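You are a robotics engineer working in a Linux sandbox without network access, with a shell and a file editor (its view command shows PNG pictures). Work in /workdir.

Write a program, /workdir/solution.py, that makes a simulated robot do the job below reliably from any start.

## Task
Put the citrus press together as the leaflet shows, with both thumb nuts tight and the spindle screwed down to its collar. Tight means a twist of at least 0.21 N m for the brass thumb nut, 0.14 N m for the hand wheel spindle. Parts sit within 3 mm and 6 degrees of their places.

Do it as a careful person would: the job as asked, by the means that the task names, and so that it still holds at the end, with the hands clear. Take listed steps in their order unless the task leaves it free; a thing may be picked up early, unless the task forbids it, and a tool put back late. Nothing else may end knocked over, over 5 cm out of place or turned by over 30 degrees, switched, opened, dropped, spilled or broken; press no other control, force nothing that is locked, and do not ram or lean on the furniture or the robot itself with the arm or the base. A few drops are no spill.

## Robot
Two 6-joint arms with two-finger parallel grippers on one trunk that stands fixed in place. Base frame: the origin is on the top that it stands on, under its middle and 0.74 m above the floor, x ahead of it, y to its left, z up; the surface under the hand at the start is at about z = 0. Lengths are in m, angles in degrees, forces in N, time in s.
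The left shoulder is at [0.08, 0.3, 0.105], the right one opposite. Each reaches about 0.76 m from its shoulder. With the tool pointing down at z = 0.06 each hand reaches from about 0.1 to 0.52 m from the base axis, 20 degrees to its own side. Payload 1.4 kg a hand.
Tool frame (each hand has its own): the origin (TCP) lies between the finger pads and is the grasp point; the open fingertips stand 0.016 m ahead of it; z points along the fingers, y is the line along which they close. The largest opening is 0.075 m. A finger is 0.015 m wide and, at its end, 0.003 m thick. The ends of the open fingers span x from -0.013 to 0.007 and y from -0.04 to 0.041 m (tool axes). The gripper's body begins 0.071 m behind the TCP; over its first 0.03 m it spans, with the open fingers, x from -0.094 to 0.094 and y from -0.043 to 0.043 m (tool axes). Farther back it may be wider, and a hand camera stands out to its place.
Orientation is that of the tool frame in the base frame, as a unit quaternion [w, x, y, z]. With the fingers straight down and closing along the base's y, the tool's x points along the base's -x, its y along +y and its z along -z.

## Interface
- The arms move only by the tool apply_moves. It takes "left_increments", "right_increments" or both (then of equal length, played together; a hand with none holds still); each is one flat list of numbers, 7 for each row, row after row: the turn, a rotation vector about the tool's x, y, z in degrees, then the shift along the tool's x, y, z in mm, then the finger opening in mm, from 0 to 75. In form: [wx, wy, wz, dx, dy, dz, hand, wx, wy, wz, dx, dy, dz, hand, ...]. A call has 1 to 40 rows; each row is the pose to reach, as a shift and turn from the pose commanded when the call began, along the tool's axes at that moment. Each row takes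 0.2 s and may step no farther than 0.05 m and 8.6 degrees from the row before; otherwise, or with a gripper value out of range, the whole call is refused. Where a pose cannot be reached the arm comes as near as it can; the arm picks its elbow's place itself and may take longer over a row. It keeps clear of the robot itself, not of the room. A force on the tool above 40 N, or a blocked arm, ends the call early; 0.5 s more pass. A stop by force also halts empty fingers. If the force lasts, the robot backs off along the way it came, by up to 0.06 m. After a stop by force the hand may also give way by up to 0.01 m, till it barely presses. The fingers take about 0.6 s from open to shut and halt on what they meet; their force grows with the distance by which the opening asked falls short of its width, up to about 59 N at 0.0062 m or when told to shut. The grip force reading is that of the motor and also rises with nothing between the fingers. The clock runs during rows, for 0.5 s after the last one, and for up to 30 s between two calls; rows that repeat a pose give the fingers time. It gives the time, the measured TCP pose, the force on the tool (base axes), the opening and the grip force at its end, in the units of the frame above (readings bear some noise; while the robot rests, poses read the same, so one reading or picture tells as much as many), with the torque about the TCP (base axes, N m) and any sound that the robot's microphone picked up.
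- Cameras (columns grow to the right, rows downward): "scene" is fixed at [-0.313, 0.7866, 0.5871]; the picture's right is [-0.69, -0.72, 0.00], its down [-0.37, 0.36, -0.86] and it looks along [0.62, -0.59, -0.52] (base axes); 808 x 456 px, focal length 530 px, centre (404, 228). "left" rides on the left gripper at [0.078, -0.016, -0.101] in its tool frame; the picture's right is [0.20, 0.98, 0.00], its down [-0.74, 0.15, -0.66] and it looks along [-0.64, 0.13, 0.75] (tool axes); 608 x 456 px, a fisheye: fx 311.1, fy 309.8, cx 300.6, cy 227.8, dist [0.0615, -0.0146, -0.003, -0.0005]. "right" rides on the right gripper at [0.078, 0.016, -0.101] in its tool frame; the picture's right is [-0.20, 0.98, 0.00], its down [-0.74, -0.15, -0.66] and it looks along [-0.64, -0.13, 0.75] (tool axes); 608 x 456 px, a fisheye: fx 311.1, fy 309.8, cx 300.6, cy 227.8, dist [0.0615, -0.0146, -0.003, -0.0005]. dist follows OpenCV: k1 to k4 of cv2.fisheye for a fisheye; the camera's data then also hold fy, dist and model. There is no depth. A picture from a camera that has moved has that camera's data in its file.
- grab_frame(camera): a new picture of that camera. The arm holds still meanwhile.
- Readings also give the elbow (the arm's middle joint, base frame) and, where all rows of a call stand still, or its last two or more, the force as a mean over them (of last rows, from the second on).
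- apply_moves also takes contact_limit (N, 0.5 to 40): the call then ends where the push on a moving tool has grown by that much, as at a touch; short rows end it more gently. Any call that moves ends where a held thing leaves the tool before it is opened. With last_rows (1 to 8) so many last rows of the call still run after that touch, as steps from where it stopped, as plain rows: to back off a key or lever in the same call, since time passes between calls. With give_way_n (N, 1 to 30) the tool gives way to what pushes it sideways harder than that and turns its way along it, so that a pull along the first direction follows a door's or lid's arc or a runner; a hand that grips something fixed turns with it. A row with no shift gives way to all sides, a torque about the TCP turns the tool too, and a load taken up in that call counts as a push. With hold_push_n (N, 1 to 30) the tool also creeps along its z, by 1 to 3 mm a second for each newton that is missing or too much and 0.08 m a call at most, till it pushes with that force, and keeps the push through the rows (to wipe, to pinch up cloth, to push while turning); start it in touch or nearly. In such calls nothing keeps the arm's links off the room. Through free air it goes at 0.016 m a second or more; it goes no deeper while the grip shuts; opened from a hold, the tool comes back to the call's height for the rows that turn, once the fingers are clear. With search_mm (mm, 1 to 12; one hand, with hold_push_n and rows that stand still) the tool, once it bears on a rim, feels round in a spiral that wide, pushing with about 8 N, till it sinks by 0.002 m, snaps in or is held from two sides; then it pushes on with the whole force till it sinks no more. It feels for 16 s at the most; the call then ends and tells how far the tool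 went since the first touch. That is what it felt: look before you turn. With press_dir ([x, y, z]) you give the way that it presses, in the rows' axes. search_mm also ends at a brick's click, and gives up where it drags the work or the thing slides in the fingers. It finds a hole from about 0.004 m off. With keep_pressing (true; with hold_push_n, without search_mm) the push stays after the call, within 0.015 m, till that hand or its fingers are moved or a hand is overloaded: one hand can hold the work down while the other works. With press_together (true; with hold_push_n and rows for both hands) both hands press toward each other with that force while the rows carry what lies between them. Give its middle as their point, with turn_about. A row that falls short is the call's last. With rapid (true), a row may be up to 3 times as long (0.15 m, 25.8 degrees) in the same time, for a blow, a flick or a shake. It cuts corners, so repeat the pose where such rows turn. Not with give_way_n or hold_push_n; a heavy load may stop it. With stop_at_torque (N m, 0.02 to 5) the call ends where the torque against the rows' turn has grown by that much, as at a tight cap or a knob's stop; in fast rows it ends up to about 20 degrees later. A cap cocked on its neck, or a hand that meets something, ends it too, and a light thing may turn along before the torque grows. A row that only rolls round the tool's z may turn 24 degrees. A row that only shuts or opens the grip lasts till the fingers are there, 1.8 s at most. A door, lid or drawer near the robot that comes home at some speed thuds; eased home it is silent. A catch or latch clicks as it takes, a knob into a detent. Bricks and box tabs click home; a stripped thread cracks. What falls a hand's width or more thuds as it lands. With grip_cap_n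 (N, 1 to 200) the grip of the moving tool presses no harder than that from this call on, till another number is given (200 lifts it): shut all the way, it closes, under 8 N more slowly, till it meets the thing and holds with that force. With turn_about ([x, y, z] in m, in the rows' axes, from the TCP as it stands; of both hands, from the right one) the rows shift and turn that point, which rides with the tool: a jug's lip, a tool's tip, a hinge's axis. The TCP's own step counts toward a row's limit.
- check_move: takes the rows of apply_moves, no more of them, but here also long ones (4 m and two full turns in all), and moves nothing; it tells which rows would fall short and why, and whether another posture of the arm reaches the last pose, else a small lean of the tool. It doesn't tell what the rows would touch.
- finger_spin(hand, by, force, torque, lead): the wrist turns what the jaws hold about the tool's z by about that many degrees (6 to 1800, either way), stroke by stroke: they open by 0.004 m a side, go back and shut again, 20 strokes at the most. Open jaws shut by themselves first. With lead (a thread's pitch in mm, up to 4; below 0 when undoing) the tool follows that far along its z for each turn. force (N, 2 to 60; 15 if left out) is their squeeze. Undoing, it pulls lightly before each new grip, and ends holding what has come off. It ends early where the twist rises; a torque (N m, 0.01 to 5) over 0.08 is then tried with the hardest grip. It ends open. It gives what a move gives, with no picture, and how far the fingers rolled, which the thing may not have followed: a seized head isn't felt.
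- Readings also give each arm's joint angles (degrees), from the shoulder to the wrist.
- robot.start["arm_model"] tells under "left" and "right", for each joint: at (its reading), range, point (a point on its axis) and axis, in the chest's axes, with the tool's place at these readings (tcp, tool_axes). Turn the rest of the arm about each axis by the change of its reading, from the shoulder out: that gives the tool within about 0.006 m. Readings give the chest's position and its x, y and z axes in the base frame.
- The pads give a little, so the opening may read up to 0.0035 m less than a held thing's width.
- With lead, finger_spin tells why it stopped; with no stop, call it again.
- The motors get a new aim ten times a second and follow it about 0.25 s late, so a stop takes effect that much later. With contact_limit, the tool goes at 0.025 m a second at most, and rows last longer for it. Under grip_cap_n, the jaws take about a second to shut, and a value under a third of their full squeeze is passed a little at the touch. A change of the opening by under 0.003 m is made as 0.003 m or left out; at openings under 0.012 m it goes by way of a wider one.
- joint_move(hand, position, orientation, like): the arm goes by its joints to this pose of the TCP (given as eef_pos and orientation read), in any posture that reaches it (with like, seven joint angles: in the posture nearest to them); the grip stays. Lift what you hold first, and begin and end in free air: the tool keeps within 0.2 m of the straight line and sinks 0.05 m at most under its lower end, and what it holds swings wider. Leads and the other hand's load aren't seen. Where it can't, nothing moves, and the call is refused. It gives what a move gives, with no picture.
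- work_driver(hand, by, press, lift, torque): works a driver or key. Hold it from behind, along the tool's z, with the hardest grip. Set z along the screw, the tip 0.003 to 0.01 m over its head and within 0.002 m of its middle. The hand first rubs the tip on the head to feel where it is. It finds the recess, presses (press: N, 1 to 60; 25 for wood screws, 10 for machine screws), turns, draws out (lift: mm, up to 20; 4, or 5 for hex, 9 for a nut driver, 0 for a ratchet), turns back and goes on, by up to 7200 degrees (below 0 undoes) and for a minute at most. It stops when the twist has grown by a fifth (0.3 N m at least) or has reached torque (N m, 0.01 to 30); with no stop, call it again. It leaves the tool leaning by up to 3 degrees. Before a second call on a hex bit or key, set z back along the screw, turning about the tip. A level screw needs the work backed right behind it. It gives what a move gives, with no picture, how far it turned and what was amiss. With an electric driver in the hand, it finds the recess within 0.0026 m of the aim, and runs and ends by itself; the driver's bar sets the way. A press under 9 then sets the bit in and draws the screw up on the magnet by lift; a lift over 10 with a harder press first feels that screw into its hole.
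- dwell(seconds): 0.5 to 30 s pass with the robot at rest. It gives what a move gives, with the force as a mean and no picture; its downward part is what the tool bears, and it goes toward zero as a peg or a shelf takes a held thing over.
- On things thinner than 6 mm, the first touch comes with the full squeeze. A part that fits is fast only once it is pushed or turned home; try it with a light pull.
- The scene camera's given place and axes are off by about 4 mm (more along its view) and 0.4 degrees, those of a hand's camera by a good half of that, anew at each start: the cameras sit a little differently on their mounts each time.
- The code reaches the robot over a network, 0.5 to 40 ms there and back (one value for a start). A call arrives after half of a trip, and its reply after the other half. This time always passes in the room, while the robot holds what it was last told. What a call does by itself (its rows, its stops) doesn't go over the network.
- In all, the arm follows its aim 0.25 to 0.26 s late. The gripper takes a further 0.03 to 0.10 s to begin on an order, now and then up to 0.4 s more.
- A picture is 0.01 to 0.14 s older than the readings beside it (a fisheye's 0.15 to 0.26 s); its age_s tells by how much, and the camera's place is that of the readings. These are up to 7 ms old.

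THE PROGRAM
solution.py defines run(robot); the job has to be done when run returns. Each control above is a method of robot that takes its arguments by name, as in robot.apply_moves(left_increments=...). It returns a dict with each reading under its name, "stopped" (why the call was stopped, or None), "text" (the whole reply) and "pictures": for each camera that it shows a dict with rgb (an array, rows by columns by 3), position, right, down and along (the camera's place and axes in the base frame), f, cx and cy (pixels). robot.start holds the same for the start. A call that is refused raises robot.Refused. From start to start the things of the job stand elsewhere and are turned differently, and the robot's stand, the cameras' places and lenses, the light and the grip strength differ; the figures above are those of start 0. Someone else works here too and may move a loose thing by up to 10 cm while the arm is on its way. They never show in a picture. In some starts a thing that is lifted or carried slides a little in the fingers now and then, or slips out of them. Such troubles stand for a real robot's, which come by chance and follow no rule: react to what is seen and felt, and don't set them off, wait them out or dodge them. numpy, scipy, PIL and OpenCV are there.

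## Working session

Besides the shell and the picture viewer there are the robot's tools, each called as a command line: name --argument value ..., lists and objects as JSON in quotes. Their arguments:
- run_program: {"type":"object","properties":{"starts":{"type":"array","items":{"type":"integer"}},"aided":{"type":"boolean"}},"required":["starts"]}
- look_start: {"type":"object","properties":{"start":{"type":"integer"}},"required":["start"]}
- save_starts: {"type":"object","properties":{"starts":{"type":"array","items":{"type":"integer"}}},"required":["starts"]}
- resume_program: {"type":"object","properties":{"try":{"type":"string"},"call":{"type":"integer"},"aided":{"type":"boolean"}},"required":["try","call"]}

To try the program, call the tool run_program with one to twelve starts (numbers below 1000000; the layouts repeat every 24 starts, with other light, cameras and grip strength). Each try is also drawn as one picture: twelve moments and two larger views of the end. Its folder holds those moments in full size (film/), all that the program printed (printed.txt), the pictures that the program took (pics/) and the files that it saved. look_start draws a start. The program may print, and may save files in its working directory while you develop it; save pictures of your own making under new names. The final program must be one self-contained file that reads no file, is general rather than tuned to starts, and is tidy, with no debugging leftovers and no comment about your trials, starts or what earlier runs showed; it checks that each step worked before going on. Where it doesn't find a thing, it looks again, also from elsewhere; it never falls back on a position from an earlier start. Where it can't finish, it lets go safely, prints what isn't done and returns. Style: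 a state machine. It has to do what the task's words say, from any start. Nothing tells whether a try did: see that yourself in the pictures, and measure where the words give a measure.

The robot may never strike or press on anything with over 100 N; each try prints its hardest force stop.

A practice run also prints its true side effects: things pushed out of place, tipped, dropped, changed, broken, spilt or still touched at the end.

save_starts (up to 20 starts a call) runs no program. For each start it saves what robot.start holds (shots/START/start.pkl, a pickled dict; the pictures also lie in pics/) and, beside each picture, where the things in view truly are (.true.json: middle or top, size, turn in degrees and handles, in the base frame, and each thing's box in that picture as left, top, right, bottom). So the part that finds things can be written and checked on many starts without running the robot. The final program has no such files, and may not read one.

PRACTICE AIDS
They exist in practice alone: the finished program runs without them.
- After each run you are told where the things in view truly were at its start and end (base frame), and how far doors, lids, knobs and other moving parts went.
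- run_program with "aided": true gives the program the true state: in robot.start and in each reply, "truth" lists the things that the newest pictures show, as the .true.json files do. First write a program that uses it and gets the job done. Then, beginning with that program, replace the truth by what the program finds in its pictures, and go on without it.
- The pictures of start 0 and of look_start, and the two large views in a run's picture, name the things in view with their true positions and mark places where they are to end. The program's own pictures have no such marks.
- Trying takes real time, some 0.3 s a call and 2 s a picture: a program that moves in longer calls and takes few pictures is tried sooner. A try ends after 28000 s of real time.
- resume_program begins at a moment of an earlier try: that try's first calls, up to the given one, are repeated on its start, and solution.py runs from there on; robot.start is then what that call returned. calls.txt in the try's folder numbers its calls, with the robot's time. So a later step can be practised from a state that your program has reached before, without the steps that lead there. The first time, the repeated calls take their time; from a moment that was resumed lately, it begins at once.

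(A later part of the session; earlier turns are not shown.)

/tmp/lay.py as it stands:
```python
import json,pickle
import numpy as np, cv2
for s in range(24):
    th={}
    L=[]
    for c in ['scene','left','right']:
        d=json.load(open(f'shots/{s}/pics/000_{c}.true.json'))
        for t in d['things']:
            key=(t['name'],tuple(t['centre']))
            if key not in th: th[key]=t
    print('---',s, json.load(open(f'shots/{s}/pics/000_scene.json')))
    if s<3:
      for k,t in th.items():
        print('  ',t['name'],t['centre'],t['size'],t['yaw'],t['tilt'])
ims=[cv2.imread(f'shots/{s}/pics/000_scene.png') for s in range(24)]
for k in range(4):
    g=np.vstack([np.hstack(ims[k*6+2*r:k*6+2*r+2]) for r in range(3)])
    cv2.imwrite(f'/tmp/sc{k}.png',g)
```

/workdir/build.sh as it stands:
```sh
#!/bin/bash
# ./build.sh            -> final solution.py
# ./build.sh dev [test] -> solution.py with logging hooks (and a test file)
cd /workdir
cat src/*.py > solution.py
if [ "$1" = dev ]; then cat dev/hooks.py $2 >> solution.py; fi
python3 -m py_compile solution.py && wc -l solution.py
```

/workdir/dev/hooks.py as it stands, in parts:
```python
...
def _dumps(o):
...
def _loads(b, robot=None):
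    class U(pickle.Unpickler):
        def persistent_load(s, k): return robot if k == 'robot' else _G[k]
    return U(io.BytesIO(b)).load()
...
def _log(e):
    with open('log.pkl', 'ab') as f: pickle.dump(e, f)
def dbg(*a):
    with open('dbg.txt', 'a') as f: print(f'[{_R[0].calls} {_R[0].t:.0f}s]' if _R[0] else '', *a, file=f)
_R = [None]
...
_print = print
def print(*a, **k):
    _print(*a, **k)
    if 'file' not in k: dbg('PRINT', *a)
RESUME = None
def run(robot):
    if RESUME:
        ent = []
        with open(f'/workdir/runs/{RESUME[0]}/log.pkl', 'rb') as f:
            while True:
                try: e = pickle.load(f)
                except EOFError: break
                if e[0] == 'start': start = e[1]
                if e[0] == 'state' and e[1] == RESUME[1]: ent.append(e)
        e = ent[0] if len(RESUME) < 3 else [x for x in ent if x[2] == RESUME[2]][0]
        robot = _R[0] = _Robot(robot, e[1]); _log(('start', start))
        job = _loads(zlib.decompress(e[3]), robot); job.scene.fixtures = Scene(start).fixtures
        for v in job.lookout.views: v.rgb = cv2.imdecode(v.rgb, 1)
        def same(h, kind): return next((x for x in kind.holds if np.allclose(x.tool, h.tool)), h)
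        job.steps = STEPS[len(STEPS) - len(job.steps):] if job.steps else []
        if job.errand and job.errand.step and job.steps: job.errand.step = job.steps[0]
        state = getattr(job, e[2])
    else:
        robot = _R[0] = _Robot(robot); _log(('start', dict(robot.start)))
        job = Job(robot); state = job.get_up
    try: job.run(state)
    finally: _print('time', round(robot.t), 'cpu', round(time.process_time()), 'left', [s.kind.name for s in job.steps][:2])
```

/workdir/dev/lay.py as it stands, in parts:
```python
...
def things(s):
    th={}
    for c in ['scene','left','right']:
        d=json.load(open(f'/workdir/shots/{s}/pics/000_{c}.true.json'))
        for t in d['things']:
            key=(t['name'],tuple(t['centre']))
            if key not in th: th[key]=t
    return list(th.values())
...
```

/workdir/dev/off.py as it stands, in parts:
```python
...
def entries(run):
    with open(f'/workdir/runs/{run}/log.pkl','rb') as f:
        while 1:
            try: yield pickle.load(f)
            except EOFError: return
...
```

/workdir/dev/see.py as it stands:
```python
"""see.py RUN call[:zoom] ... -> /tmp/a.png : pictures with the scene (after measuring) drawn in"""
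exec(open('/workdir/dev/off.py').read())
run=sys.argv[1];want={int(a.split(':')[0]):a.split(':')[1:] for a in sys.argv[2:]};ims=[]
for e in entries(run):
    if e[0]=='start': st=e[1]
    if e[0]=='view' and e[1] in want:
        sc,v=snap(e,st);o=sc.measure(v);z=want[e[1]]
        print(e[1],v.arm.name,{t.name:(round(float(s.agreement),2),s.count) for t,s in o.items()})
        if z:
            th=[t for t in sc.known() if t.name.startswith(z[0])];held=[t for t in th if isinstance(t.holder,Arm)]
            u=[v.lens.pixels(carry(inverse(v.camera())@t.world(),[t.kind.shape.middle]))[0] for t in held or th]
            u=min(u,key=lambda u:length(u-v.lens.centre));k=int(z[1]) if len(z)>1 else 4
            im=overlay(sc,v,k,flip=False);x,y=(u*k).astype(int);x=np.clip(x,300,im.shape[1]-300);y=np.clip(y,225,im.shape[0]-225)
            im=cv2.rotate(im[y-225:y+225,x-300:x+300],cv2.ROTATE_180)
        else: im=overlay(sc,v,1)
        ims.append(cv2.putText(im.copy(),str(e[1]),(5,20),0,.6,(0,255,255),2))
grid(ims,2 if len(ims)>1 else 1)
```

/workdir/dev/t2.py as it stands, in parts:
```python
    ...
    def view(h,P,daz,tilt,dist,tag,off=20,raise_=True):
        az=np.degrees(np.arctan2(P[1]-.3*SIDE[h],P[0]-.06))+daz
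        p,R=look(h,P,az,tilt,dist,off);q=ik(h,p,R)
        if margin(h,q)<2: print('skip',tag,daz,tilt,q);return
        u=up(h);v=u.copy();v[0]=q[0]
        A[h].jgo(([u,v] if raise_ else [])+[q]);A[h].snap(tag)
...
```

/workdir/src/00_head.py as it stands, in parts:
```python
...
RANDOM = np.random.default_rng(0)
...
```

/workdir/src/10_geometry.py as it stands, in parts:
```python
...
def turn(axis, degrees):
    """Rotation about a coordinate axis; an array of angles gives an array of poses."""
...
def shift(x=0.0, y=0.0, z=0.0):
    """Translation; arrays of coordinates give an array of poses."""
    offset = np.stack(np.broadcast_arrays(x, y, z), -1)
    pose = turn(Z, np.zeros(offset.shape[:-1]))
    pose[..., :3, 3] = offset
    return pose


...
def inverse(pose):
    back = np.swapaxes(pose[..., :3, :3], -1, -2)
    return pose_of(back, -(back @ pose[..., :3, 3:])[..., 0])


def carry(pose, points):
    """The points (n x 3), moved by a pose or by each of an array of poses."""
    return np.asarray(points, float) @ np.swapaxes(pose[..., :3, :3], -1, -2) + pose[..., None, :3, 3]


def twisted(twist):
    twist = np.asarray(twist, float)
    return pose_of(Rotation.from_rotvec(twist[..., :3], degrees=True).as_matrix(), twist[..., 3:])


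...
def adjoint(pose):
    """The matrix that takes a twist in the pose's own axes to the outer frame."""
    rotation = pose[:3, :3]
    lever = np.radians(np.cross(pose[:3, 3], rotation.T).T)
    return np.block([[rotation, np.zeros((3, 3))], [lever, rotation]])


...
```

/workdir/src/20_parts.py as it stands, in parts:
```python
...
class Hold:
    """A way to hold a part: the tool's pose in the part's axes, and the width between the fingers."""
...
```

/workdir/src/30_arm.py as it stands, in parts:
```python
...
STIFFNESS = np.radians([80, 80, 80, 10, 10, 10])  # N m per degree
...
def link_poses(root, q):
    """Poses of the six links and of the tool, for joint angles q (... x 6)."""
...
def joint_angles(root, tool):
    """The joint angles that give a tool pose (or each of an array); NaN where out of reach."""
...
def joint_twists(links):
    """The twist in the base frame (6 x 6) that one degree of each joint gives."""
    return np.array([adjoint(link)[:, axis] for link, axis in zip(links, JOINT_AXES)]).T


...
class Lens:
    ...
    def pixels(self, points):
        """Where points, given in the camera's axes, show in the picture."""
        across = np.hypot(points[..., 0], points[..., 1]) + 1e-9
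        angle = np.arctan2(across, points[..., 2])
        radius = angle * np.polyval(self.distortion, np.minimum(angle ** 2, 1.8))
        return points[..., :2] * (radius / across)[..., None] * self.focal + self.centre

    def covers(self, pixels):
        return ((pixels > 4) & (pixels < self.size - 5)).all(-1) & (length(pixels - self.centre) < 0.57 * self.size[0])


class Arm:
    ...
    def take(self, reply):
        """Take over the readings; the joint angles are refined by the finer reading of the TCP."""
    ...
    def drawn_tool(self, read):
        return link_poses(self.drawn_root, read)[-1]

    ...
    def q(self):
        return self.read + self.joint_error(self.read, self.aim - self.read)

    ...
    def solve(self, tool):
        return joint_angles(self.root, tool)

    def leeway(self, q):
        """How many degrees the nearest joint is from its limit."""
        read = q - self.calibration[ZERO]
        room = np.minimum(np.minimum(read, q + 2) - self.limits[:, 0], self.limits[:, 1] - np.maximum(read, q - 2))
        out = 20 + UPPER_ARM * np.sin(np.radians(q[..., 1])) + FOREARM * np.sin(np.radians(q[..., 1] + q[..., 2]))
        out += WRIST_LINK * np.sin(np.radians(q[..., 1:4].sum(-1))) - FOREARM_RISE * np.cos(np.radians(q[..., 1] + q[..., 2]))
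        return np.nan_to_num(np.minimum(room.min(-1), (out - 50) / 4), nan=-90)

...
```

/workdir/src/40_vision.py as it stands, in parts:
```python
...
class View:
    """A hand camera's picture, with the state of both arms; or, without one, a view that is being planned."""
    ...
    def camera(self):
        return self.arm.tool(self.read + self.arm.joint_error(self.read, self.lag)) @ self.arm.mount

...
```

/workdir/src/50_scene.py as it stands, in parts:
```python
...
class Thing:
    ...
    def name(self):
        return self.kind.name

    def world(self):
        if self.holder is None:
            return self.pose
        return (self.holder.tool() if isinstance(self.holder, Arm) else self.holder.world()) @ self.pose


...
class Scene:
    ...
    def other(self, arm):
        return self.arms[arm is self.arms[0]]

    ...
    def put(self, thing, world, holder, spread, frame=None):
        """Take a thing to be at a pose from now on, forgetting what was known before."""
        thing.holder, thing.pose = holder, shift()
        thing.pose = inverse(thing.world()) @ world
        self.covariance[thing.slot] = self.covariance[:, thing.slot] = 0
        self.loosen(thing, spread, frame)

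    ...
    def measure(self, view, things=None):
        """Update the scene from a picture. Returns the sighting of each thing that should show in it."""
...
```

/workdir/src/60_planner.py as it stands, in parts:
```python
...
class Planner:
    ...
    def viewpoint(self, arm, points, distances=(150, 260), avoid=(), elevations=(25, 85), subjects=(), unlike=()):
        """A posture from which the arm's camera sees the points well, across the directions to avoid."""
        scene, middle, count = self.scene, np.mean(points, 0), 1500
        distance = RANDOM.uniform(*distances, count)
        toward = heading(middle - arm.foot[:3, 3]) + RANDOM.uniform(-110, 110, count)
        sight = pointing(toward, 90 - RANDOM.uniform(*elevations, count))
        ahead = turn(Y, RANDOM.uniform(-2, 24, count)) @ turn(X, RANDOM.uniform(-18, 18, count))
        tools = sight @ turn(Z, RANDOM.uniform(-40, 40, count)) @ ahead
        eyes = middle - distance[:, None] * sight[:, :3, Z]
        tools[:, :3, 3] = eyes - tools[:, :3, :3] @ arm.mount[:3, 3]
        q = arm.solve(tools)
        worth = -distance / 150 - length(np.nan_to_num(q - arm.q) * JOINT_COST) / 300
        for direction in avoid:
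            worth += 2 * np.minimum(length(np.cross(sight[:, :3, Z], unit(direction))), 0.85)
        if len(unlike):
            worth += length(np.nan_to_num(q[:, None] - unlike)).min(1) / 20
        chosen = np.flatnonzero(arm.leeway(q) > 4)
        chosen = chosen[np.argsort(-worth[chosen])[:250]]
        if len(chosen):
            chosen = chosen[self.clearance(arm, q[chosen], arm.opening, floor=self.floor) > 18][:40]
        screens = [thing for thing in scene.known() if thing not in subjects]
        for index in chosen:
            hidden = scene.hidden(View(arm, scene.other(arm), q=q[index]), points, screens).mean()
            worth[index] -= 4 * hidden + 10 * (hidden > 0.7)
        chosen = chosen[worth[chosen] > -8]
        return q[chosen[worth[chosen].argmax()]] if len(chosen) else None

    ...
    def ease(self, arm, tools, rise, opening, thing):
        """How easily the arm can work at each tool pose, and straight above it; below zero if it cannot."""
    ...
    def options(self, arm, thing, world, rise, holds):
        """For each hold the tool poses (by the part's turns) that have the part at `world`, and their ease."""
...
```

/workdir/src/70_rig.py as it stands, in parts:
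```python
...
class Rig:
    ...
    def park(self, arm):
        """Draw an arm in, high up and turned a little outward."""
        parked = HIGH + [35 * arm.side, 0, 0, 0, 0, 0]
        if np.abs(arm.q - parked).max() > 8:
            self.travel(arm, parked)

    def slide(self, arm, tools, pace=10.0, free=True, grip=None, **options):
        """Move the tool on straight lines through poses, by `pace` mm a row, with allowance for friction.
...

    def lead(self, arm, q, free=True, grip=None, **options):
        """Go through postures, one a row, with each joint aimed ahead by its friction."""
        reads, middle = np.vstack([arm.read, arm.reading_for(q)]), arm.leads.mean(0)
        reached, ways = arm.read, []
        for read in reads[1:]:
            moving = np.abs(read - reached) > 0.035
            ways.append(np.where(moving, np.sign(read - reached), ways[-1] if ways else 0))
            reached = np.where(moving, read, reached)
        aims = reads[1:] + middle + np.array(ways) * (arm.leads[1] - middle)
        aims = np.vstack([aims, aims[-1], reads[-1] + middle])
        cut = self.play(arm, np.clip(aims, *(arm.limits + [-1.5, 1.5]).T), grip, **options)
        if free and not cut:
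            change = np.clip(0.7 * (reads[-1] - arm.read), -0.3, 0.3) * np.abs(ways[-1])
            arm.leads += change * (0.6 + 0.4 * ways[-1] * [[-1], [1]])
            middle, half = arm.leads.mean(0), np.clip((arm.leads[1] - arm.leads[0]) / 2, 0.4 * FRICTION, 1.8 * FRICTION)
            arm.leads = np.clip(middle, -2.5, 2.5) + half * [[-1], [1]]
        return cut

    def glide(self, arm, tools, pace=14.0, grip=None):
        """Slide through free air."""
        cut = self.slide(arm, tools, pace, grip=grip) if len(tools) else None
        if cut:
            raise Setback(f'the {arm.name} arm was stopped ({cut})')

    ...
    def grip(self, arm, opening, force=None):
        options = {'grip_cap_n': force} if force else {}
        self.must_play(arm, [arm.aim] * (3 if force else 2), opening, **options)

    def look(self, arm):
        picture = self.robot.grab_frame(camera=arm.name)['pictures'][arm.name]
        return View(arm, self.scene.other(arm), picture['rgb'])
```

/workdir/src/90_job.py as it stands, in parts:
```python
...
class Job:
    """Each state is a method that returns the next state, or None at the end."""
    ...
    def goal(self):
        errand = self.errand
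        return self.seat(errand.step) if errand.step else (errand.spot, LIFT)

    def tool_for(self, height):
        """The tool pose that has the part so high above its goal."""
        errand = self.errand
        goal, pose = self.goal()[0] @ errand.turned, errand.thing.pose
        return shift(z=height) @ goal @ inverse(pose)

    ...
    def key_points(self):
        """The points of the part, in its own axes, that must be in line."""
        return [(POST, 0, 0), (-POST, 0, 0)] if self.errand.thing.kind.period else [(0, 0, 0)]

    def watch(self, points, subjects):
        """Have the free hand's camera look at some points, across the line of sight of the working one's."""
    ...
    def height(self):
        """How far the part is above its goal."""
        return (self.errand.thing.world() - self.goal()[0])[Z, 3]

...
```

View /tmp/a.png

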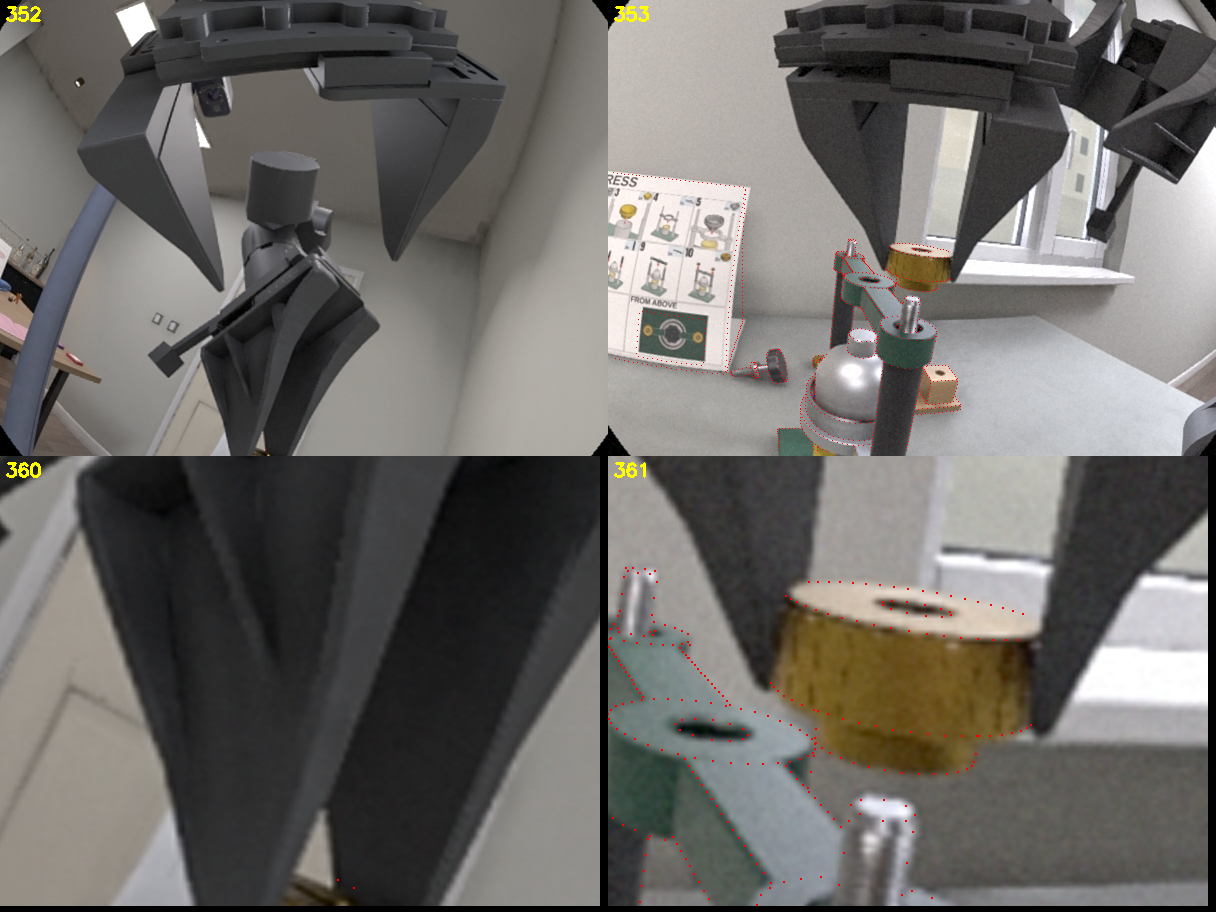

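```bash
cd /workdir; python3 - <<'E'
p='src/60_planner.py';s=open(p).read()
s=s.replace("ahead = turn(Y, RANDOM.uniform(-2, 24, count))","ahead = turn(Y, RANDOM.uniform(10, 34, count))")
s=s.replace("""            hidden = scene.hidden(View(arm, scene.other(arm), q=q[index]), points, screens).mean()
""","""            view = View(arm, scene.other(arm), q=q[index])
            shown = view.lens.covers(view.lens.pixels(carry(inverse(view.camera()), points)))
            hidden = (~shown | scene.hidden(view, points, screens)).mean()
""")
open(p,'w').write(s)
E
python3 - <<'E'
import sys;sys.path.insert(0,'/workdir/dev')
from lay import things
for t in things(2): print(t['name'],t['size'],{k:v for k,v in t.items() if k not in('name','size','centre','yaw','tilt','box','foot_top_z')})
E
cat > dev/x1.py <<'E'
RESUME=('012_start2',336,'line_up')
def wrench(arm):
    links=link_poses(arm.root,arm.q);J=adjoint(shift(*-links[-1][:3,3]))@joint_twists(links)
    J=J*np.r_[1,1,1,[180/np.pi/1000]*3][:,None]
    return np.linalg.solve(J.T,STIFFNESS*(arm.aim-arm.read-arm.leads.mean(0)))
def tr(job,name):
    T=_R[0].truth or [];return [(t['centre'],t['yaw'],t['tilt']) for t in T if name in t['name'] and t['centre'][2]>.1]
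def st(self):
    e,rig,sc=self.errand,self.rig,self.scene;arm=e.arm
    dbg('truth',tr(self,'nut'),tr(self,'base'))
    for h in (16,14,13,12,11,10,9,8):
        rig.slide(arm,[self.tool_for(h)],2,free=h>14)
        sc.measure(rig.look(sc.other(arm)))
        dbg('h',h,round(self.height(),2),(e.thing.world()-self.goal()[0])[:2,3],'w',wrench(arm),rig.robot.last[arm.name+'_force'],tr(self,'nut'))
Job.start_thread=st
E
./build.sh dev dev/x1.py; tail -3 runs/012_start2/calls.txt
```

```text
press base [0.19, 0.12, 0.241] {}
steel juice cup [0.058, 0.058, 0.05] {}
yellow pulp sieve [0.059, 0.059, 0.026] {}
funnel cradle [0.17, 0.08, 0.012] {}
press funnel [0.072, 0.072, 0.044] {}
orange reamer cone [0.063, 0.063, 0.041] {}
press dome [0.061, 0.061, 0.058] {}
green yoke [0.17, 0.034, 0.014] {}
long black sleeve [0.019, 0.019, 0.09] {}
long black sleeve [0.019, 0.019, 0.09] {}
hand wheel spindle [0.05, 0.05, 0.078] {}
brass thumb nut [0.028, 0.028, 0.016] {}
brass thumb nut [0.028, 0.028, 0.016] {}
leaflet [0.42, 0.193, 0.265] {}
beech peg board [0.17, 0.056, 0.05] {}
2054 solution.py
359 586.8 s apply_moves
360 586.8 s grab_frame
361 587.0 s grab_frame
```

resume_program --try "012_start2" --call 336 --aided true

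```text
start 2: the program ran to its end; ended at 625 s after 64 calls; force stops 0; side effects: cp nut0 is still touched; picture: runs/013_start2/film.png
truly, at the start (base frame, m): press base middle [0.246, 0.007, 0.121], turned -180.0 degrees; steel juice cup middle [0.187, 0.243, 0.025], turned -99.0 degrees; yellow pulp sieve middle [0.201, 0.368, 0.013], turned 15.0 degrees; funnel cradle middle [0.32, 0.323, 0.006], turned -88.0 degrees; press funnel middle [0.292, -0.126, 0.022], turned -63.0 degrees; orange reamer cone middle [0.014, -0.126, 0.021], turned 92.0 degrees; press dome middle [0.247, -0.274, 0.029], turned 121.0 degrees; green yoke middle [0.426, 0.382, 0.007], turned 97.0 degrees; long black sleeve middle [0.404, -0.034, 0.055], turned -95.0 degrees; long black sleeve middle [0.4, -0.086, 0.055], turned -95.0 degrees; hand wheel spindle middle [0.463, 0.098, 0.016], turned 85.0 degrees; brass thumb nut middle [0.269, 0.105, 0.008], turned -91.0 degrees; brass thumb nut middle [0.498, 0.0, 0.008], turned 57.0 degrees; leaflet middle [0.569, 0.351, 0.133], turned -91.0 degrees; beech peg board middle [0.399, -0.096, 0.025], turned -95.0 degrees
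truly, at the end (base frame, m): press base middle [0.246, 0.007, 0.121], turned -180.0 degrees; steel juice cup middle [0.246, 0.007, 0.043], turned -76.0 degrees; yellow pulp sieve middle [0.246, 0.008, 0.067], turned -119.0 degrees; funnel cradle middle [0.247, 0.008, 0.118], turned -180.0 degrees; press funnel middle [0.247, 0.007, 0.118], turned -78.0 degrees; press dome middle [0.247, 0.007, 0.159], turned -178.0 degrees; green yoke middle [0.246, 0.007, 0.221], turned 0.0 degrees; long black sleeve middle [0.318, 0.008, 0.169], turned -82.0 degrees; long black sleeve middle [0.174, 0.006, 0.169], turned -113.0 degrees; hand wheel spindle middle [0.463, 0.098, 0.016], turned 85.0 degrees; brass thumb nut middle [0.174, 0.007, 0.243], turned -22.0 degrees; brass thumb nut middle [0.498, 0.0, 0.008], turned 57.0 degrees; beech peg board middle [0.398, -0.097, 0.025], turned -95.0 degrees
time 625 cpu 5 left ['nut', 'nut']
```

```bash
cd /workdir; cat runs/013_start2/dbg.txt | grep -v 'l base' | cut -c1-200; head -3 runs/013_start2/calls.txt; tail -2 runs/013_start2/calls.txt; python3 dev/see.py 013_start2 340:nut:3 386:nut:3 390:nut:3 400:nut:3 >/dev/null
```

```text
[336 563s] line_up cpu 1
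[337 563s]     see 337 l nut:0.57
[340 570s]     see 340 r base:0.39 leaf:0.65 yoke:0.60 nut:0.58 slee:0.96 slee:0.81 dome:0.56
[341 570s]     see 341 l nut:0.54
[341 570s]   miss 2.25 sd [array([0.36, 0.22, 0.15])]
[349 578s]     see 349 r base:0.38 leaf:0.66 yoke:0.61 nut:0.53 slee:0.95 slee:0.83 dome:0.57
[350 578s]     see 350 l nut:0.55
[350 578s]   miss 1.06 sd [array([0.33, 0.21, 0.14])]
[358 586s]     see 358 r base:0.38 leaf:0.65 yoke:0.62 nut:0.44 slee:0.92 slee:0.83 dome:0.56
[359 586s]     see 359 l nut:0.56
[359 586s]   miss 0.81 sd [array([0.33, 0.21, 0.14])]
[367 595s]     see 367 r base:0.34 leaf:0.68 yoke:0.59 nut:0.50 slee:0.90 slee:0.79 dome:0.57
[368 595s]     see 368 l nut:0.54
[368 595s]   miss 0.92 sd [array([0.33, 0.21, 0.14])]
[376 603s]     see 376 r base:0.39 leaf:0.66 yoke:0.61 nut:0.50 slee:0.96 slee:0.83 dome:0.58
[377 603s]     see 377 l nut:0.54
[377 603s]   miss 0.9 sd [array([0.33, 0.2 , 0.14])]
[384 612s] lower cpu 4
[384 612s] st cpu 4
[384 612s] truth [([0.174, 0.006, 0.256], -22.0, 1)] [([0.246, 0.007, 0.121], -180.0, 0)]
[386 614s]     see 386 r base:0.32 leaf:0.65 yoke:0.62 nut:0.54 slee:0.94 slee:0.85 dome:0.58
[386 614s] h 16 16.4 [-0.48  0.42] w [ 0.37  0.26  0.14  0.51 -1.17  1.39] [0.8, 4.9, -6.7] [([0.174, 0.007, 0.252], -22.0, 1)]
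[388 616s]     see 388 r base:0.37 leaf:0.64 yoke:0.62 nut:0.39 slee:0.94 slee:0.85 dome:0.59
[388 616s] h 14 13.99 [ 0.59 -0.48] w [-0.4  -0.42 -0.09 -1.42  1.24 -1.71] [-1.1, -3.8, 1.8] [([0.175, 0.006, 0.25], -22.0, 1)]
[390 617s]     see 390 r base:0.39 leaf:0.64 yoke:0.62 nut:0.45 slee:0.94 slee:0.85 dome:0.60
[390 617s] h 13 12.84 [0.74 0.56] w [ 0.19  0.1   0.06 -0.2  -0.59  0.82] [-0.5, -1.7, 0.6] [([0.175, 0.007, 0.249], -22.0, 1)]
[392 618s]     see 392 r base:0.38 leaf:0.62 yoke:0.62 nut:0.46 slee:0.93 slee:0.85 dome:0.59
[392 618s] h 12 12.52 [0.43 0.51] w [-0.41 -0.3  -0.14 -0.57  1.06 -1.94] [-1.7, 0.4, 0.1] [([0.175, 0.007, 0.248], -22.0, 1)]
[394 620s]     see 394 r base:0.40 leaf:0.63 yoke:0.61 nut:0.46 slee:0.95 slee:0.84 dome:0.60
[394 620s] h 11 12.16 [ 0.38 -0.22] w [-0.68 -0.42 -0.25 -0.4   1.98 -3.17] [-2.2, -1.0, 1.2] [([0.175, 0.006, 0.248], -22.0, 1)]
[396 622s]     see 396 r base:0.37 leaf:0.63 yoke:0.62 nut:0.45 slee:0.95 slee:0.83 dome:0.60
[396 622s] h 10 12.17 [ 0.03 -0.28] w [ 0.2   0.11  0.07  0.4  -0.82  0.02] [0.1, 1.4, -1.4] [([0.175, 0.007, 0.248], -22.0, 1)]
[398 624s]     see 398 r base:0.41 leaf:0.61 yoke:0.61 nut:0.40 slee:0.94 slee:0.83 dome:0.58
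[398 624s] h 9 7.77 [-0.54  0.25] w [ 0.75  0.11  0.5  -1.36 -2.39  2.85] [0.6, 0.8, -3.9] [([0.174, 0.007, 0.243], -22.0, 0)]
[400 625s]     see 400 r base:0.39 leaf:0.61 yoke:0.61 nut:0.42 slee:0.94 slee:0.83 dome:0.58
[400 625s] h 8 7.66 [-0.54  0.26] w [ 0.39  0.21  0.25  0.09 -1.23  1.5 ] [0.7, -0.3, -1.0] [([0.174, 0.007, 0.243], -22.0, 0)]
1 2.2 s apply_moves
2 4.3 s apply_moves
3 6.5 s apply_moves
399 624.9 s apply_moves
400 624.9 s grab_frame
```

View /tmp/a.png

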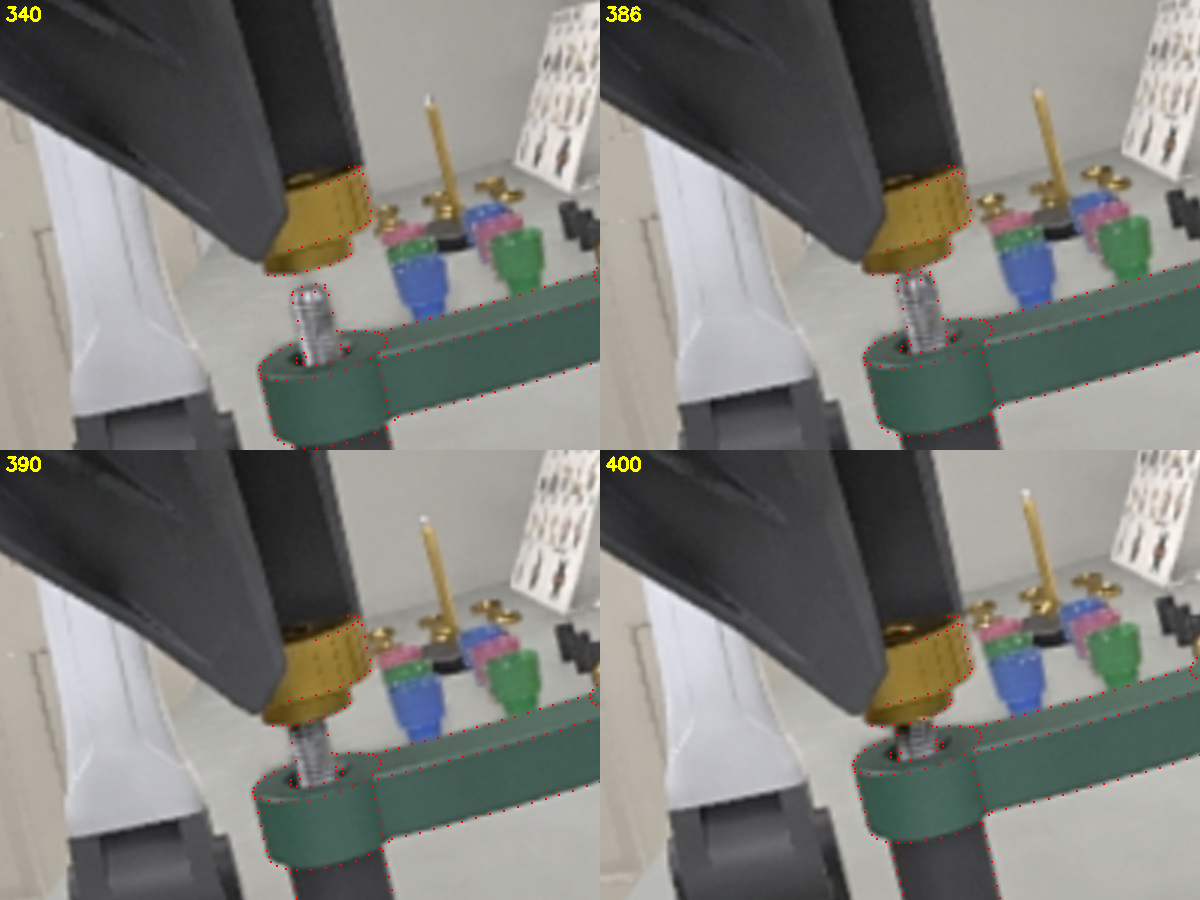

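```bash
cd /workdir; cat > dev/jl.py <<'E'
"""joint level log: for each move, aims (relative to the reading before) and the outcome"""
exec(open('/workdir/dev/off.py').read())
def moves(run):
    sc=None
    for e in entries(run):
        if e[0]=='start': st=e[1]
        if e[0]=='state' and sc is None: sc=_loads(zlib.decompress(e[3])).scene
        if e[0]=='call' and e[2]=='apply_moves':
            for a in sc.arms:
                r=e[3].get(a.name+'_increments')
                if r is None: continue
                r=np.reshape(r,(-1,7));aims=joint_angles(a.drawn_root,a.drawn_tool(a.aim)@twisted(r[:,:6]));r0=a.read;a0=a.aim
                a.take(e[4]);cut=e[4]['stopped'] or any('out of reach' in k for k in e[4]);a.aim=a.read.copy() if cut else aims[-1]
                yield dict(call=e[1],arm=a,r0=r0,a0=a0,aims=aims,r1=a.read,rep=e[4],grip=r[:,6],cut=cut)
if __name__=='__main__':
  for m in moves(sys.argv[1]):
    if int(sys.argv[2])<=m['call']<=int(sys.argv[3]):
        print(m['call'],m['arm'].name[0],len(m['aims']),'lag0',m['a0']-m['r0'],'peak',m['aims'][-2]-m['r0'],'end',m['aims'][-1]-m['r0'],'went',m['r1']-m['r0'])
E
python3 dev/jl.py 013_start2 342 384 | sed 's/  */ /g'
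```

```text
342 l 3 lag0 [-0.14 -0.19 -0.28 -0.14 0.36 -0.16] peak [-0.72 -1.31 0.68 0.53 1.09 -0.48] end [-0.44 -0.59 0.05 -0.16 0.57 -0.3 ] went [-0.23 -0.48 0.51 -0.21 0.18 -0.01]
343 l 3 lag0 [-0.21 -0.11 -0.46 0.05 0.39 -0.29] peak [-0.56 -0.1 -1.12 0.95 0.96 -0.54] end [-0.25 -0.1 -0.54 0.17 0.42 -0.33] went [-0.16 0.01 0.01 0.5 0.32 -0.4 ]
344 l 3 lag0 [-0.09 -0.11 -0.54 -0.33 0.1 0.07] peak [ 0.23 -0.11 -1.26 -1.15 -0.47 0.35] end [-0.06 -0.11 -0.63 -0.43 -0. 0.21] went [-0.05 0. -0.12 -0.22 -0.33 0.29]
345 l 3 lag0 [-0.01 -0.11 -0.51 -0.21 0.33 -0.09] peak [ 0.36 -0.11 -1.2 -0.21 0.81 -0.07] end [ 0.04 -0.11 -0.54 -0.21 0.37 -0.07] went [-0.04 -0.02 -0.4 0.12 0.23 -0.09]
346 l 3 lag0 [ 0.08 -0.09 -0.14 -0.33 0.14 0.02] peak [ 0.52 -0.09 0.56 -1.05 -0.32 0.17] end [ 0.15 -0.09 -0.01 -0.33 0.08 0.02] went [-0.03 0.09 0.19 0. -0.12 -0. ]
347 l 3 lag0 [ 0.18 -0.18 -0.2 -0.33 0.2 0.02] peak [ 0.69 -0.91 0.46 -1.14 0.19 0.25] end [ 0.27 -0.18 -0.14 -0.38 0.19 0.07] went [ 0.21 -0.33 0.35 -0.33 -0.1 0.01]
348 l 3 lag0 [ 0.06 0.15 -0.49 -0.05 0.29 0.06] peak [ 0.06 0.92 -1.13 0.73 0.7 0.32] end [ 0.06 0.26 -0.58 0.03 0.29 0.11] went [-0.02 0.17 -0.12 0.33 -0.01 0.19]
351 l 3 lag0 [ 0.08 0.1 -0.46 -0.3 0.3 -0.08] peak [ 0.04 0.05 -1.02 -1.06 0.81 -0.35] end [ 0.04 0.05 -0.45 -0.4 0.38 -0.15] went [ 0.07 -0.03 -0.2 -0.18 0.04 -0.09]
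352 l 3 lag0 [-0.03 0.08 -0.25 -0.23 0.34 -0.06] peak [-0.45 0.77 0.35 -0.23 0.84 -0.07] end [-0.02 0.09 -0.18 -0.23 0.38 -0.07] went [-0.08 0. 0.4 0. 0.06 -0.01]
353 l 3 lag0 [ 0.05 0.08 -0.58 -0.23 0.32 -0.07] peak [ 0.05 0.8 -1.14 -0.23 0.81 -0.07] end [ 0.05 0.1 -0.68 -0.23 0.34 -0.07] went [-0.12 -0.03 -0.02 0. 0.05 -0.09]
354 l 3 lag0 [ 0.17 0.13 -0.66 -0.23 0.29 0.02] peak [ 0.6 0.88 -1.27 -0.23 0.29 0.23] end [ 0.17 0.16 -0.75 -0.23 0.29 0.03] went [-0.01 0.08 -0.16 0.07 0.03 0.08]
355 l 3 lag0 [ 0.18 0.08 -0.58 -0.3 0.26 -0.06] peak [ 0.69 0.08 -1.14 -0.97 -0.21 -0.06] end [ 0.23 0.08 -0.6 -0.31 0.26 -0.06] went [ 0.29 0. -0.66 0.02 -0.04 0.01]
356 l 3 lag0 [-0.06 0.07 0.06 -0.32 0.3 -0.07] peak [-0.54 0.07 0.66 -1.05 0.3 -0.07] end [-0.13 0.07 0.24 -0.36 0.3 -0.07] went [-0.13 0.02 0.31 -0.1 -0.02 -0. ]
357 l 3 lag0 [-0. 0.05 -0.07 -0.26 0.32 -0.07] peak [-0.44 0.05 0.56 -0.26 0.32 -0.07] end [-0.02 0.05 0.06 -0.26 0.32 -0.07] went [-0.02 -0.02 0.33 -0.03 -0.02 0.09]
360 l 3 lag0 [-0. 0.07 -0.27 -0.23 0.33 -0.16] peak [ 0.53 -0.71 -0.23 -1.02 0.88 -0.35] end [ 0.1 0. -0.23 -0.33 0.41 -0.15] went [ 0.32 -0.11 0.01 -0.11 0.01 0.01]
361 l 3 lag0 [-0.21 0.11 -0.24 -0.22 0.39 -0.16] peak [-0.68 0.13 -0.24 0.47 0.93 -0.44] end [-0.32 0.13 -0.24 -0.2 0.43 -0.21] went [-0.27 -0.02 0.04 0.28 0.21 -0.2 ]
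362 l 3 lag0 [-0.05 0.15 -0.28 -0.48 0.23 -0.01] peak [-0.04 0.86 -0.28 -1.2 -0.29 0.24] end [-0.04 0.15 -0.28 -0.59 0.17 0.04] went [-0.16 0.2 -0.03 -0.33 -0.13 0.09]
363 l 3 lag0 [ 0.12 -0.04 -0.25 -0.27 0.3 -0.05] peak [ 0.47 -0.76 -0.25 0.34 0.3 -0.05] end [ 0.11 -0.1 -0.25 -0.24 0.3 -0.05] went [-0.01 -0.02 -0.01 0.11 -0. -0.2 ]
364 l 3 lag0 [ 0.12 -0.07 -0.24 -0.35 0.31 0.15] peak [ 0.61 -0.82 -0.24 -0.94 0.31 0.36] end [ 0.2 -0.12 -0.24 -0.37 0.31 0.15] went [ 0.04 -0.07 0.06 -0.09 -0.07 0.21]
365 l 3 lag0 [ 0.16 -0.05 -0.3 -0.28 0.38 -0.05] peak [ 0.67 -0.77 -0.79 0.3 0.84 -0.05] end [ 0.22 -0.06 -0.3 -0.26 0.37 -0.05] went [ 0.14 -0.15 -0.08 0.09 0.21 0. ]
366 l 3 lag0 [ 0.09 0.09 -0.22 -0.34 0.16 -0.05] peak [ 0.09 0.82 0.28 -0.91 -0.32 -0.05] end [ 0.09 0.14 -0.2 -0.36 0.1 -0.05] went [ 0. 0.02 0.14 -0.18 -0. 0. ]
369 l 3 lag0 [ 0.09 0.12 -0.34 -0.18 0.1 -0.05] peak [-0.41 0.81 -0.86 0.45 -0.51 -0.3 ] end [ 0.04 0.1 -0.41 -0.06 -0.05 -0.09] went [-0.18 0.14 -0.02 0.33 -0.24 -0.3 ]
370 l 3 lag0 [ 0.22 -0.03 -0.39 -0.39 0.19 0.21] peak [ 0.7 -0.75 -0.92 -0.93 0.19 0.47] end [ 0.28 -0.07 -0.43 -0.46 0.19 0.33] went [ 0.32 -0.16 -0.34 -0.07 -0.09 0.39]
371 l 3 lag0 [-0.04 0.09 -0.09 -0.39 0.28 -0.07] peak [-0.48 0.79 0.43 -0.91 0.74 -0.25] end [-0.11 0.13 0.01 -0.42 0.28 -0.11] went [-0.06 0.24 0.33 -0.3 0.06 0.19]
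372 l 3 lag0 [-0.05 -0.11 -0.32 -0.12 0.21 -0.3 ] peak [-0.5 -0.78 -0.75 0.4 0.22 -0.66] end [-0.1 -0.17 -0.36 -0.03 0.22 -0.43] went [-0.03 -0.1 -0.22 0.36 -0.05 -0.18]
373 l 3 lag0 [-0.07 -0.06 -0.14 -0.39 0.28 -0.25] peak [-0.53 -0.71 0.28 -0.85 0.74 -0.55] end [-0.11 -0.08 -0.08 -0.46 0.28 -0.29] went [ 0.05 -0.06 0.1 -0.03 -0.13 -0.11]
374 l 3 lag0 [-0.16 -0.02 -0.18 -0.43 0.41 -0.18] peak [-0.68 -0.01 0.21 -0.9 1.02 -0.18] end [-0.22 -0.01 -0.16 -0.48 0.49 -0.18] went [-0.18 -0. 0.01 0.01 -0.09 0. ]
375 l 3 lag0 [-0.04 -0. -0.17 -0.49 0.58 -0.19] peak [ 0.43 -0. -0.15 -1. 1.32 -0.19] end [-0.02 -0. -0.15 -0.54 0.71 -0.19] went [-0.09 -0.01 -0.04 -0.03 0.51 -0. ]
378 l 3 lag0 [ 0.07 0.01 -0.12 -0.51 0.2 -0.18] peak [ 0.02 -0.69 0.26 -1.01 -0.53 -0.49] end [ 0.02 -0.07 -0.12 -0.53 0.03 -0.23] went [ 0.07 0.03 0.01 -0.01 -0.52 -0. ]
379 l 3 lag0 [-0.05 -0.09 -0.13 -0.52 0.54 -0.23] peak [-0.53 -0.76 0.29 -1.05 1.14 -0.53] end [-0.05 -0.12 -0.11 -0.55 0.65 -0.25] went [-0.19 0.02 0.01 -0. 0.4 -0.3 ]
380 l 3 lag0 [ 0.15 -0.13 -0.12 -0.55 0.25 0.05] peak [ 0.67 -0.82 0.31 -1.1 -0.25 0.37] end [ 0.22 -0.16 -0.1 -0.58 0.19 0.16] went [ 0.25 -0.05 0.09 -0.08 0.03 0.21]
381 l 3 lag0 [-0.03 -0.12 -0.18 -0.5 0.16 -0.05] peak [-0.47 -0.12 -0.59 -0.5 -0.41 0.2 ] end [-0.05 -0.12 -0.2 -0.5 0.08 -0.02] went [-0.19 -0.01 0.01 0.02 -0.3 0.1 ]
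382 l 3 lag0 [ 0.14 -0.11 -0.21 -0.52 0.38 -0.12] peak [ 0.58 -0.11 -0.64 -0.52 0.9 -0.35] end [ 0.19 -0.11 -0.23 -0.52 0.43 -0.14] went [ 0.03 -0.04 0.16 -0.09 0.15 -0.11]
383 l 3 lag0 [ 0.16 -0.07 -0.39 -0.43 0.28 -0.03] peak [ 0.61 -0.07 -0.94 0.09 0.26 0.18] end [ 0.2 -0.07 -0.47 -0.43 0.26 -0.01] went [ 0.22 0.05 -0.06 0. -0.09 -0.01]
384 l 3 lag0 [-0.02 -0.12 -0.41 -0.44 0.35 0. ] peak [-0.44 -0.12 -0.98 0.13 0.81 0.24] end [-0.06 -0.12 -0.47 -0.41 0.35 0.04] went [-0.16 0. -0.29 0.11 0.02 0. ]
```

```bash
cd /workdir; python3 - <<'E'
p='src/70_rig.py';s=open(p).read()
s=s.replace('''    def lead(self, arm, q, free=True, grip=None, **options):
        """Go through postures, one a row, with each joint aimed ahead by its friction."""
''','''    def lead(self, arm, q, free=True, grip=None, push=0.0, **options):
        """Go through postures, one a row, with each joint aimed ahead by its friction and by a push (N) downward."""
''')
s=s.replace('''        aims = np.vstack([aims, aims[-1], reads[-1] + middle])
''','''        aims = np.vstack([aims, aims[-1], reads[-1] + middle])
        if push:
            aims += np.linspace(0, 1, 4)[np.minimum(np.arange(len(aims)) + 1, 3), None] * push * arm.yielding(q[-1])
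''')
open(p,'w').write(s)
p='src/30_arm.py';s=open(p).read()
s=s.replace('''    def leeway(self, q):''','''    def yielding(self, q):
        """By how many degrees the joints must be aimed ahead for the tool to push down with 1 N."""
        links = link_poses(self.root, q)
        return -np.degrees((adjoint(shift(*-links[-1][:3, 3])) @ joint_twists(links))[3 + Z]) / 1000 / STIFFNESS

    def leeway(self, q):''')
open(p,'w').write(s)
p='dev/hooks.py';s=open(p).read()
s=s.replace("e = ent[0] if len(RESUME) < 3 else [x for x in ent if x[2] == RESUME[2]][0]","e = ent[0] if len(RESUME) < 3 else ([x for x in ent if x[2] == RESUME[2]] or ent)[-1]")
s=s.replace("state = getattr(job, e[2])","state = getattr(job, RESUME[2] if len(RESUME) > 2 else e[2])")
s=s.replace("    finally: _print(","    finally: job.lookout.views = []; _log(('state', robot.calls, 'end', zlib.compress(_dumps(job), 1))); _print(")
s=s.replace("RESUME = None","""def tr(name, z=.1):
    return [(np.round(np.array(t['centre']) * 1000).astype(int).tolist(), t['yaw'], t['tilt']) for t in _R[0].truth or [] if name in t['name'] and t['centre'][2] > z]
RESUME = None""")
open(p,'w').write(s)
E
cat > dev/x1.py <<'E'
RESUME=('012_start2',336,'st')
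def st(self):
    e,rig,sc=self.errand,self.rig,self.scene;arm=e.arm;th=e.thing;other=sc.other(arm)
    rise=self.goal()[1]
    points = np.vstack([carry(th.world(), self.key_points()) + [0, 0, z] for z in (-12, 0, 12)])
    self.watch(points,[th,sc.base])
    hold=Hold(inverse(th.pose),28,0)
    (tools,),(ease,)=self.planner.options(arm,th,self.goal()[0]@e.turned@shift(z=2),rise,[hold])
    dbg('ease',ease.round())
    n=0
    while ease[n+1]>14: n+=1
    m=0
    while ease[m-1]>14: m-=1
    dbg('range',n*7.5,m*7.5)
    rig.park(other)
    t0=e.turned
    def at(a,h):
        e.turned=t0@turn(Z,a);return self.tool_for(h)
    rig.glide(arm,[at(a,rise) for a in np.arange(1,n+1)*7.5])
    a0,a1=n*7.5,m*7.5
    sc.measure(rig.look(arm))
    for _ in range(2): rig.glide(arm,[at(a0,rise-3)],3)
    def state(tag):
        s=sc.measure(rig.look(arm)).get(th)
        L=rig.robot.last
        dbg(tag,'h %.2f'%self.height(),(th.world()-self.goal()[0])[:2,3],'open %.1f'%arm.opening,arm.squeeze,'T',L[arm.name+'_ft_torque'],'F',L[arm.name+'_force'],tr('nut'),tr('base'),[k for k in L if 'sound' in k and L[k]],L['stopped'] or '')
    state('lined')
    rig.slide(arm,[at(a0,11)],2,free=False,push=1);state('down')
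    rig.slide(arm,[at(a0,min(self.height(),11))@shift(*p) for p in [(.7,0,0),(0,1,0),(-.7,0,0),(0,-1,0),(0,0,0)]],1,free=False,push=3);state('jiggle')
    rig.slide(arm,[at(a0,self.height())],1,free=False,push=5);state('push')
    h=self.height()
    for k in range(30):
        A=np.linspace(a0,a1,int((a0-a1)/(4 if k==0 else 7.5))+1)
        q=arm.solve(np.array([at(a,h-1.5*(a0-a)/360) for a in A[1:]]))
        rig.lead(arm,q,False,push=3 if k<3 else 0)
        dq=(q[-1]-q[-2])/(A[-2]-A[-1])
        state('stroke %d tq %.2f'%(k,(STIFFNESS*(arm.aim-arm.read))@dq));h=self.height()
        if k==0: pose=th.pose
        w=th.world();rig.grip(arm,50);sc.put(th,self.goal()[0]@shift(z=h),sc.base,[.5,.5,0,.3,.3,.7])
        def at(a,h): return self.goal()[0]@shift(z=h)@t0@turn(Z,a)@inverse(pose)
        rig.lead(arm,arm.solve(np.array([at(a,h+1+3*np.sin(np.pi*(a0-a)/(a0-a1))) for a in A[::-1][1:]])))
        state('   back');h=self.height()
        rig.grip(arm,0,15 if k>1 else 30)
        sc.put(th,th.world(),arm,[.5,.5,0,.3,.3,.3])
        if h<0.5:
            self.n=getattr(self,'n',0)+1
            if self.n>3: break
Job.st=st
E
./build.sh dev dev/x1.py
```

```text
2096 solution.py
```

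resume_program --try "012_start2" --call 336 --aided true

```text
start 2: the program ran to its end; ended at 879 s after 163 calls; force stops 0; side effects: cp nut0 is still touched; picture: runs/014_start2/film.png
truly, at the start (base frame, m): press base middle [0.246, 0.007, 0.121], turned -180.0 degrees; steel juice cup middle [0.187, 0.243, 0.025], turned -99.0 degrees; yellow pulp sieve middle [0.201, 0.368, 0.013], turned 15.0 degrees; funnel cradle middle [0.32, 0.323, 0.006], turned -88.0 degrees; press funnel middle [0.292, -0.126, 0.022], turned -63.0 degrees; orange reamer cone middle [0.014, -0.126, 0.021], turned 92.0 degrees; press dome middle [0.247, -0.274, 0.029], turned 121.0 degrees; green yoke middle [0.426, 0.382, 0.007], turned 97.0 degrees; long black sleeve middle [0.404, -0.034, 0.055], turned -95.0 degrees; long black sleeve middle [0.4, -0.086, 0.055], turned -95.0 degrees; hand wheel spindle middle [0.463, 0.098, 0.016], turned 85.0 degrees; brass thumb nut middle [0.269, 0.105, 0.008], turned -91.0 degrees; brass thumb nut middle [0.498, 0.0, 0.008], turned 57.0 degrees; leaflet middle [0.569, 0.351, 0.133], turned -91.0 degrees; beech peg board middle [0.399, -0.096, 0.025], turned -95.0 degrees
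truly, at the end (base frame, m): press base middle [0.246, 0.007, 0.121], turned -180.0 degrees; steel juice cup middle [0.246, 0.007, 0.043], turned -76.0 degrees; yellow pulp sieve middle [0.246, 0.008, 0.067], turned -119.0 degrees; funnel cradle middle [0.247, 0.008, 0.118], turned -180.0 degrees; press funnel middle [0.247, 0.008, 0.118], turned -78.0 degrees; press dome middle [0.247, 0.007, 0.159], turned -178.0 degrees; green yoke middle [0.246, 0.007, 0.221], turned 0.0 degrees; long black sleeve middle [0.318, 0.008, 0.169], turned -82.0 degrees; long black sleeve middle [0.174, 0.006, 0.169], turned -113.0 degrees; hand wheel spindle middle [0.463, 0.098, 0.016], turned 85.0 degrees; brass thumb nut middle [0.174, 0.007, 0.236], turned -22.0 degrees; brass thumb nut middle [0.498, 0.0, 0.008], turned 57.0 degrees; beech peg board middle [0.398, -0.097, 0.025], turned -95.0 degrees
time 879 cpu 16 left ['nut', 'nut']
```

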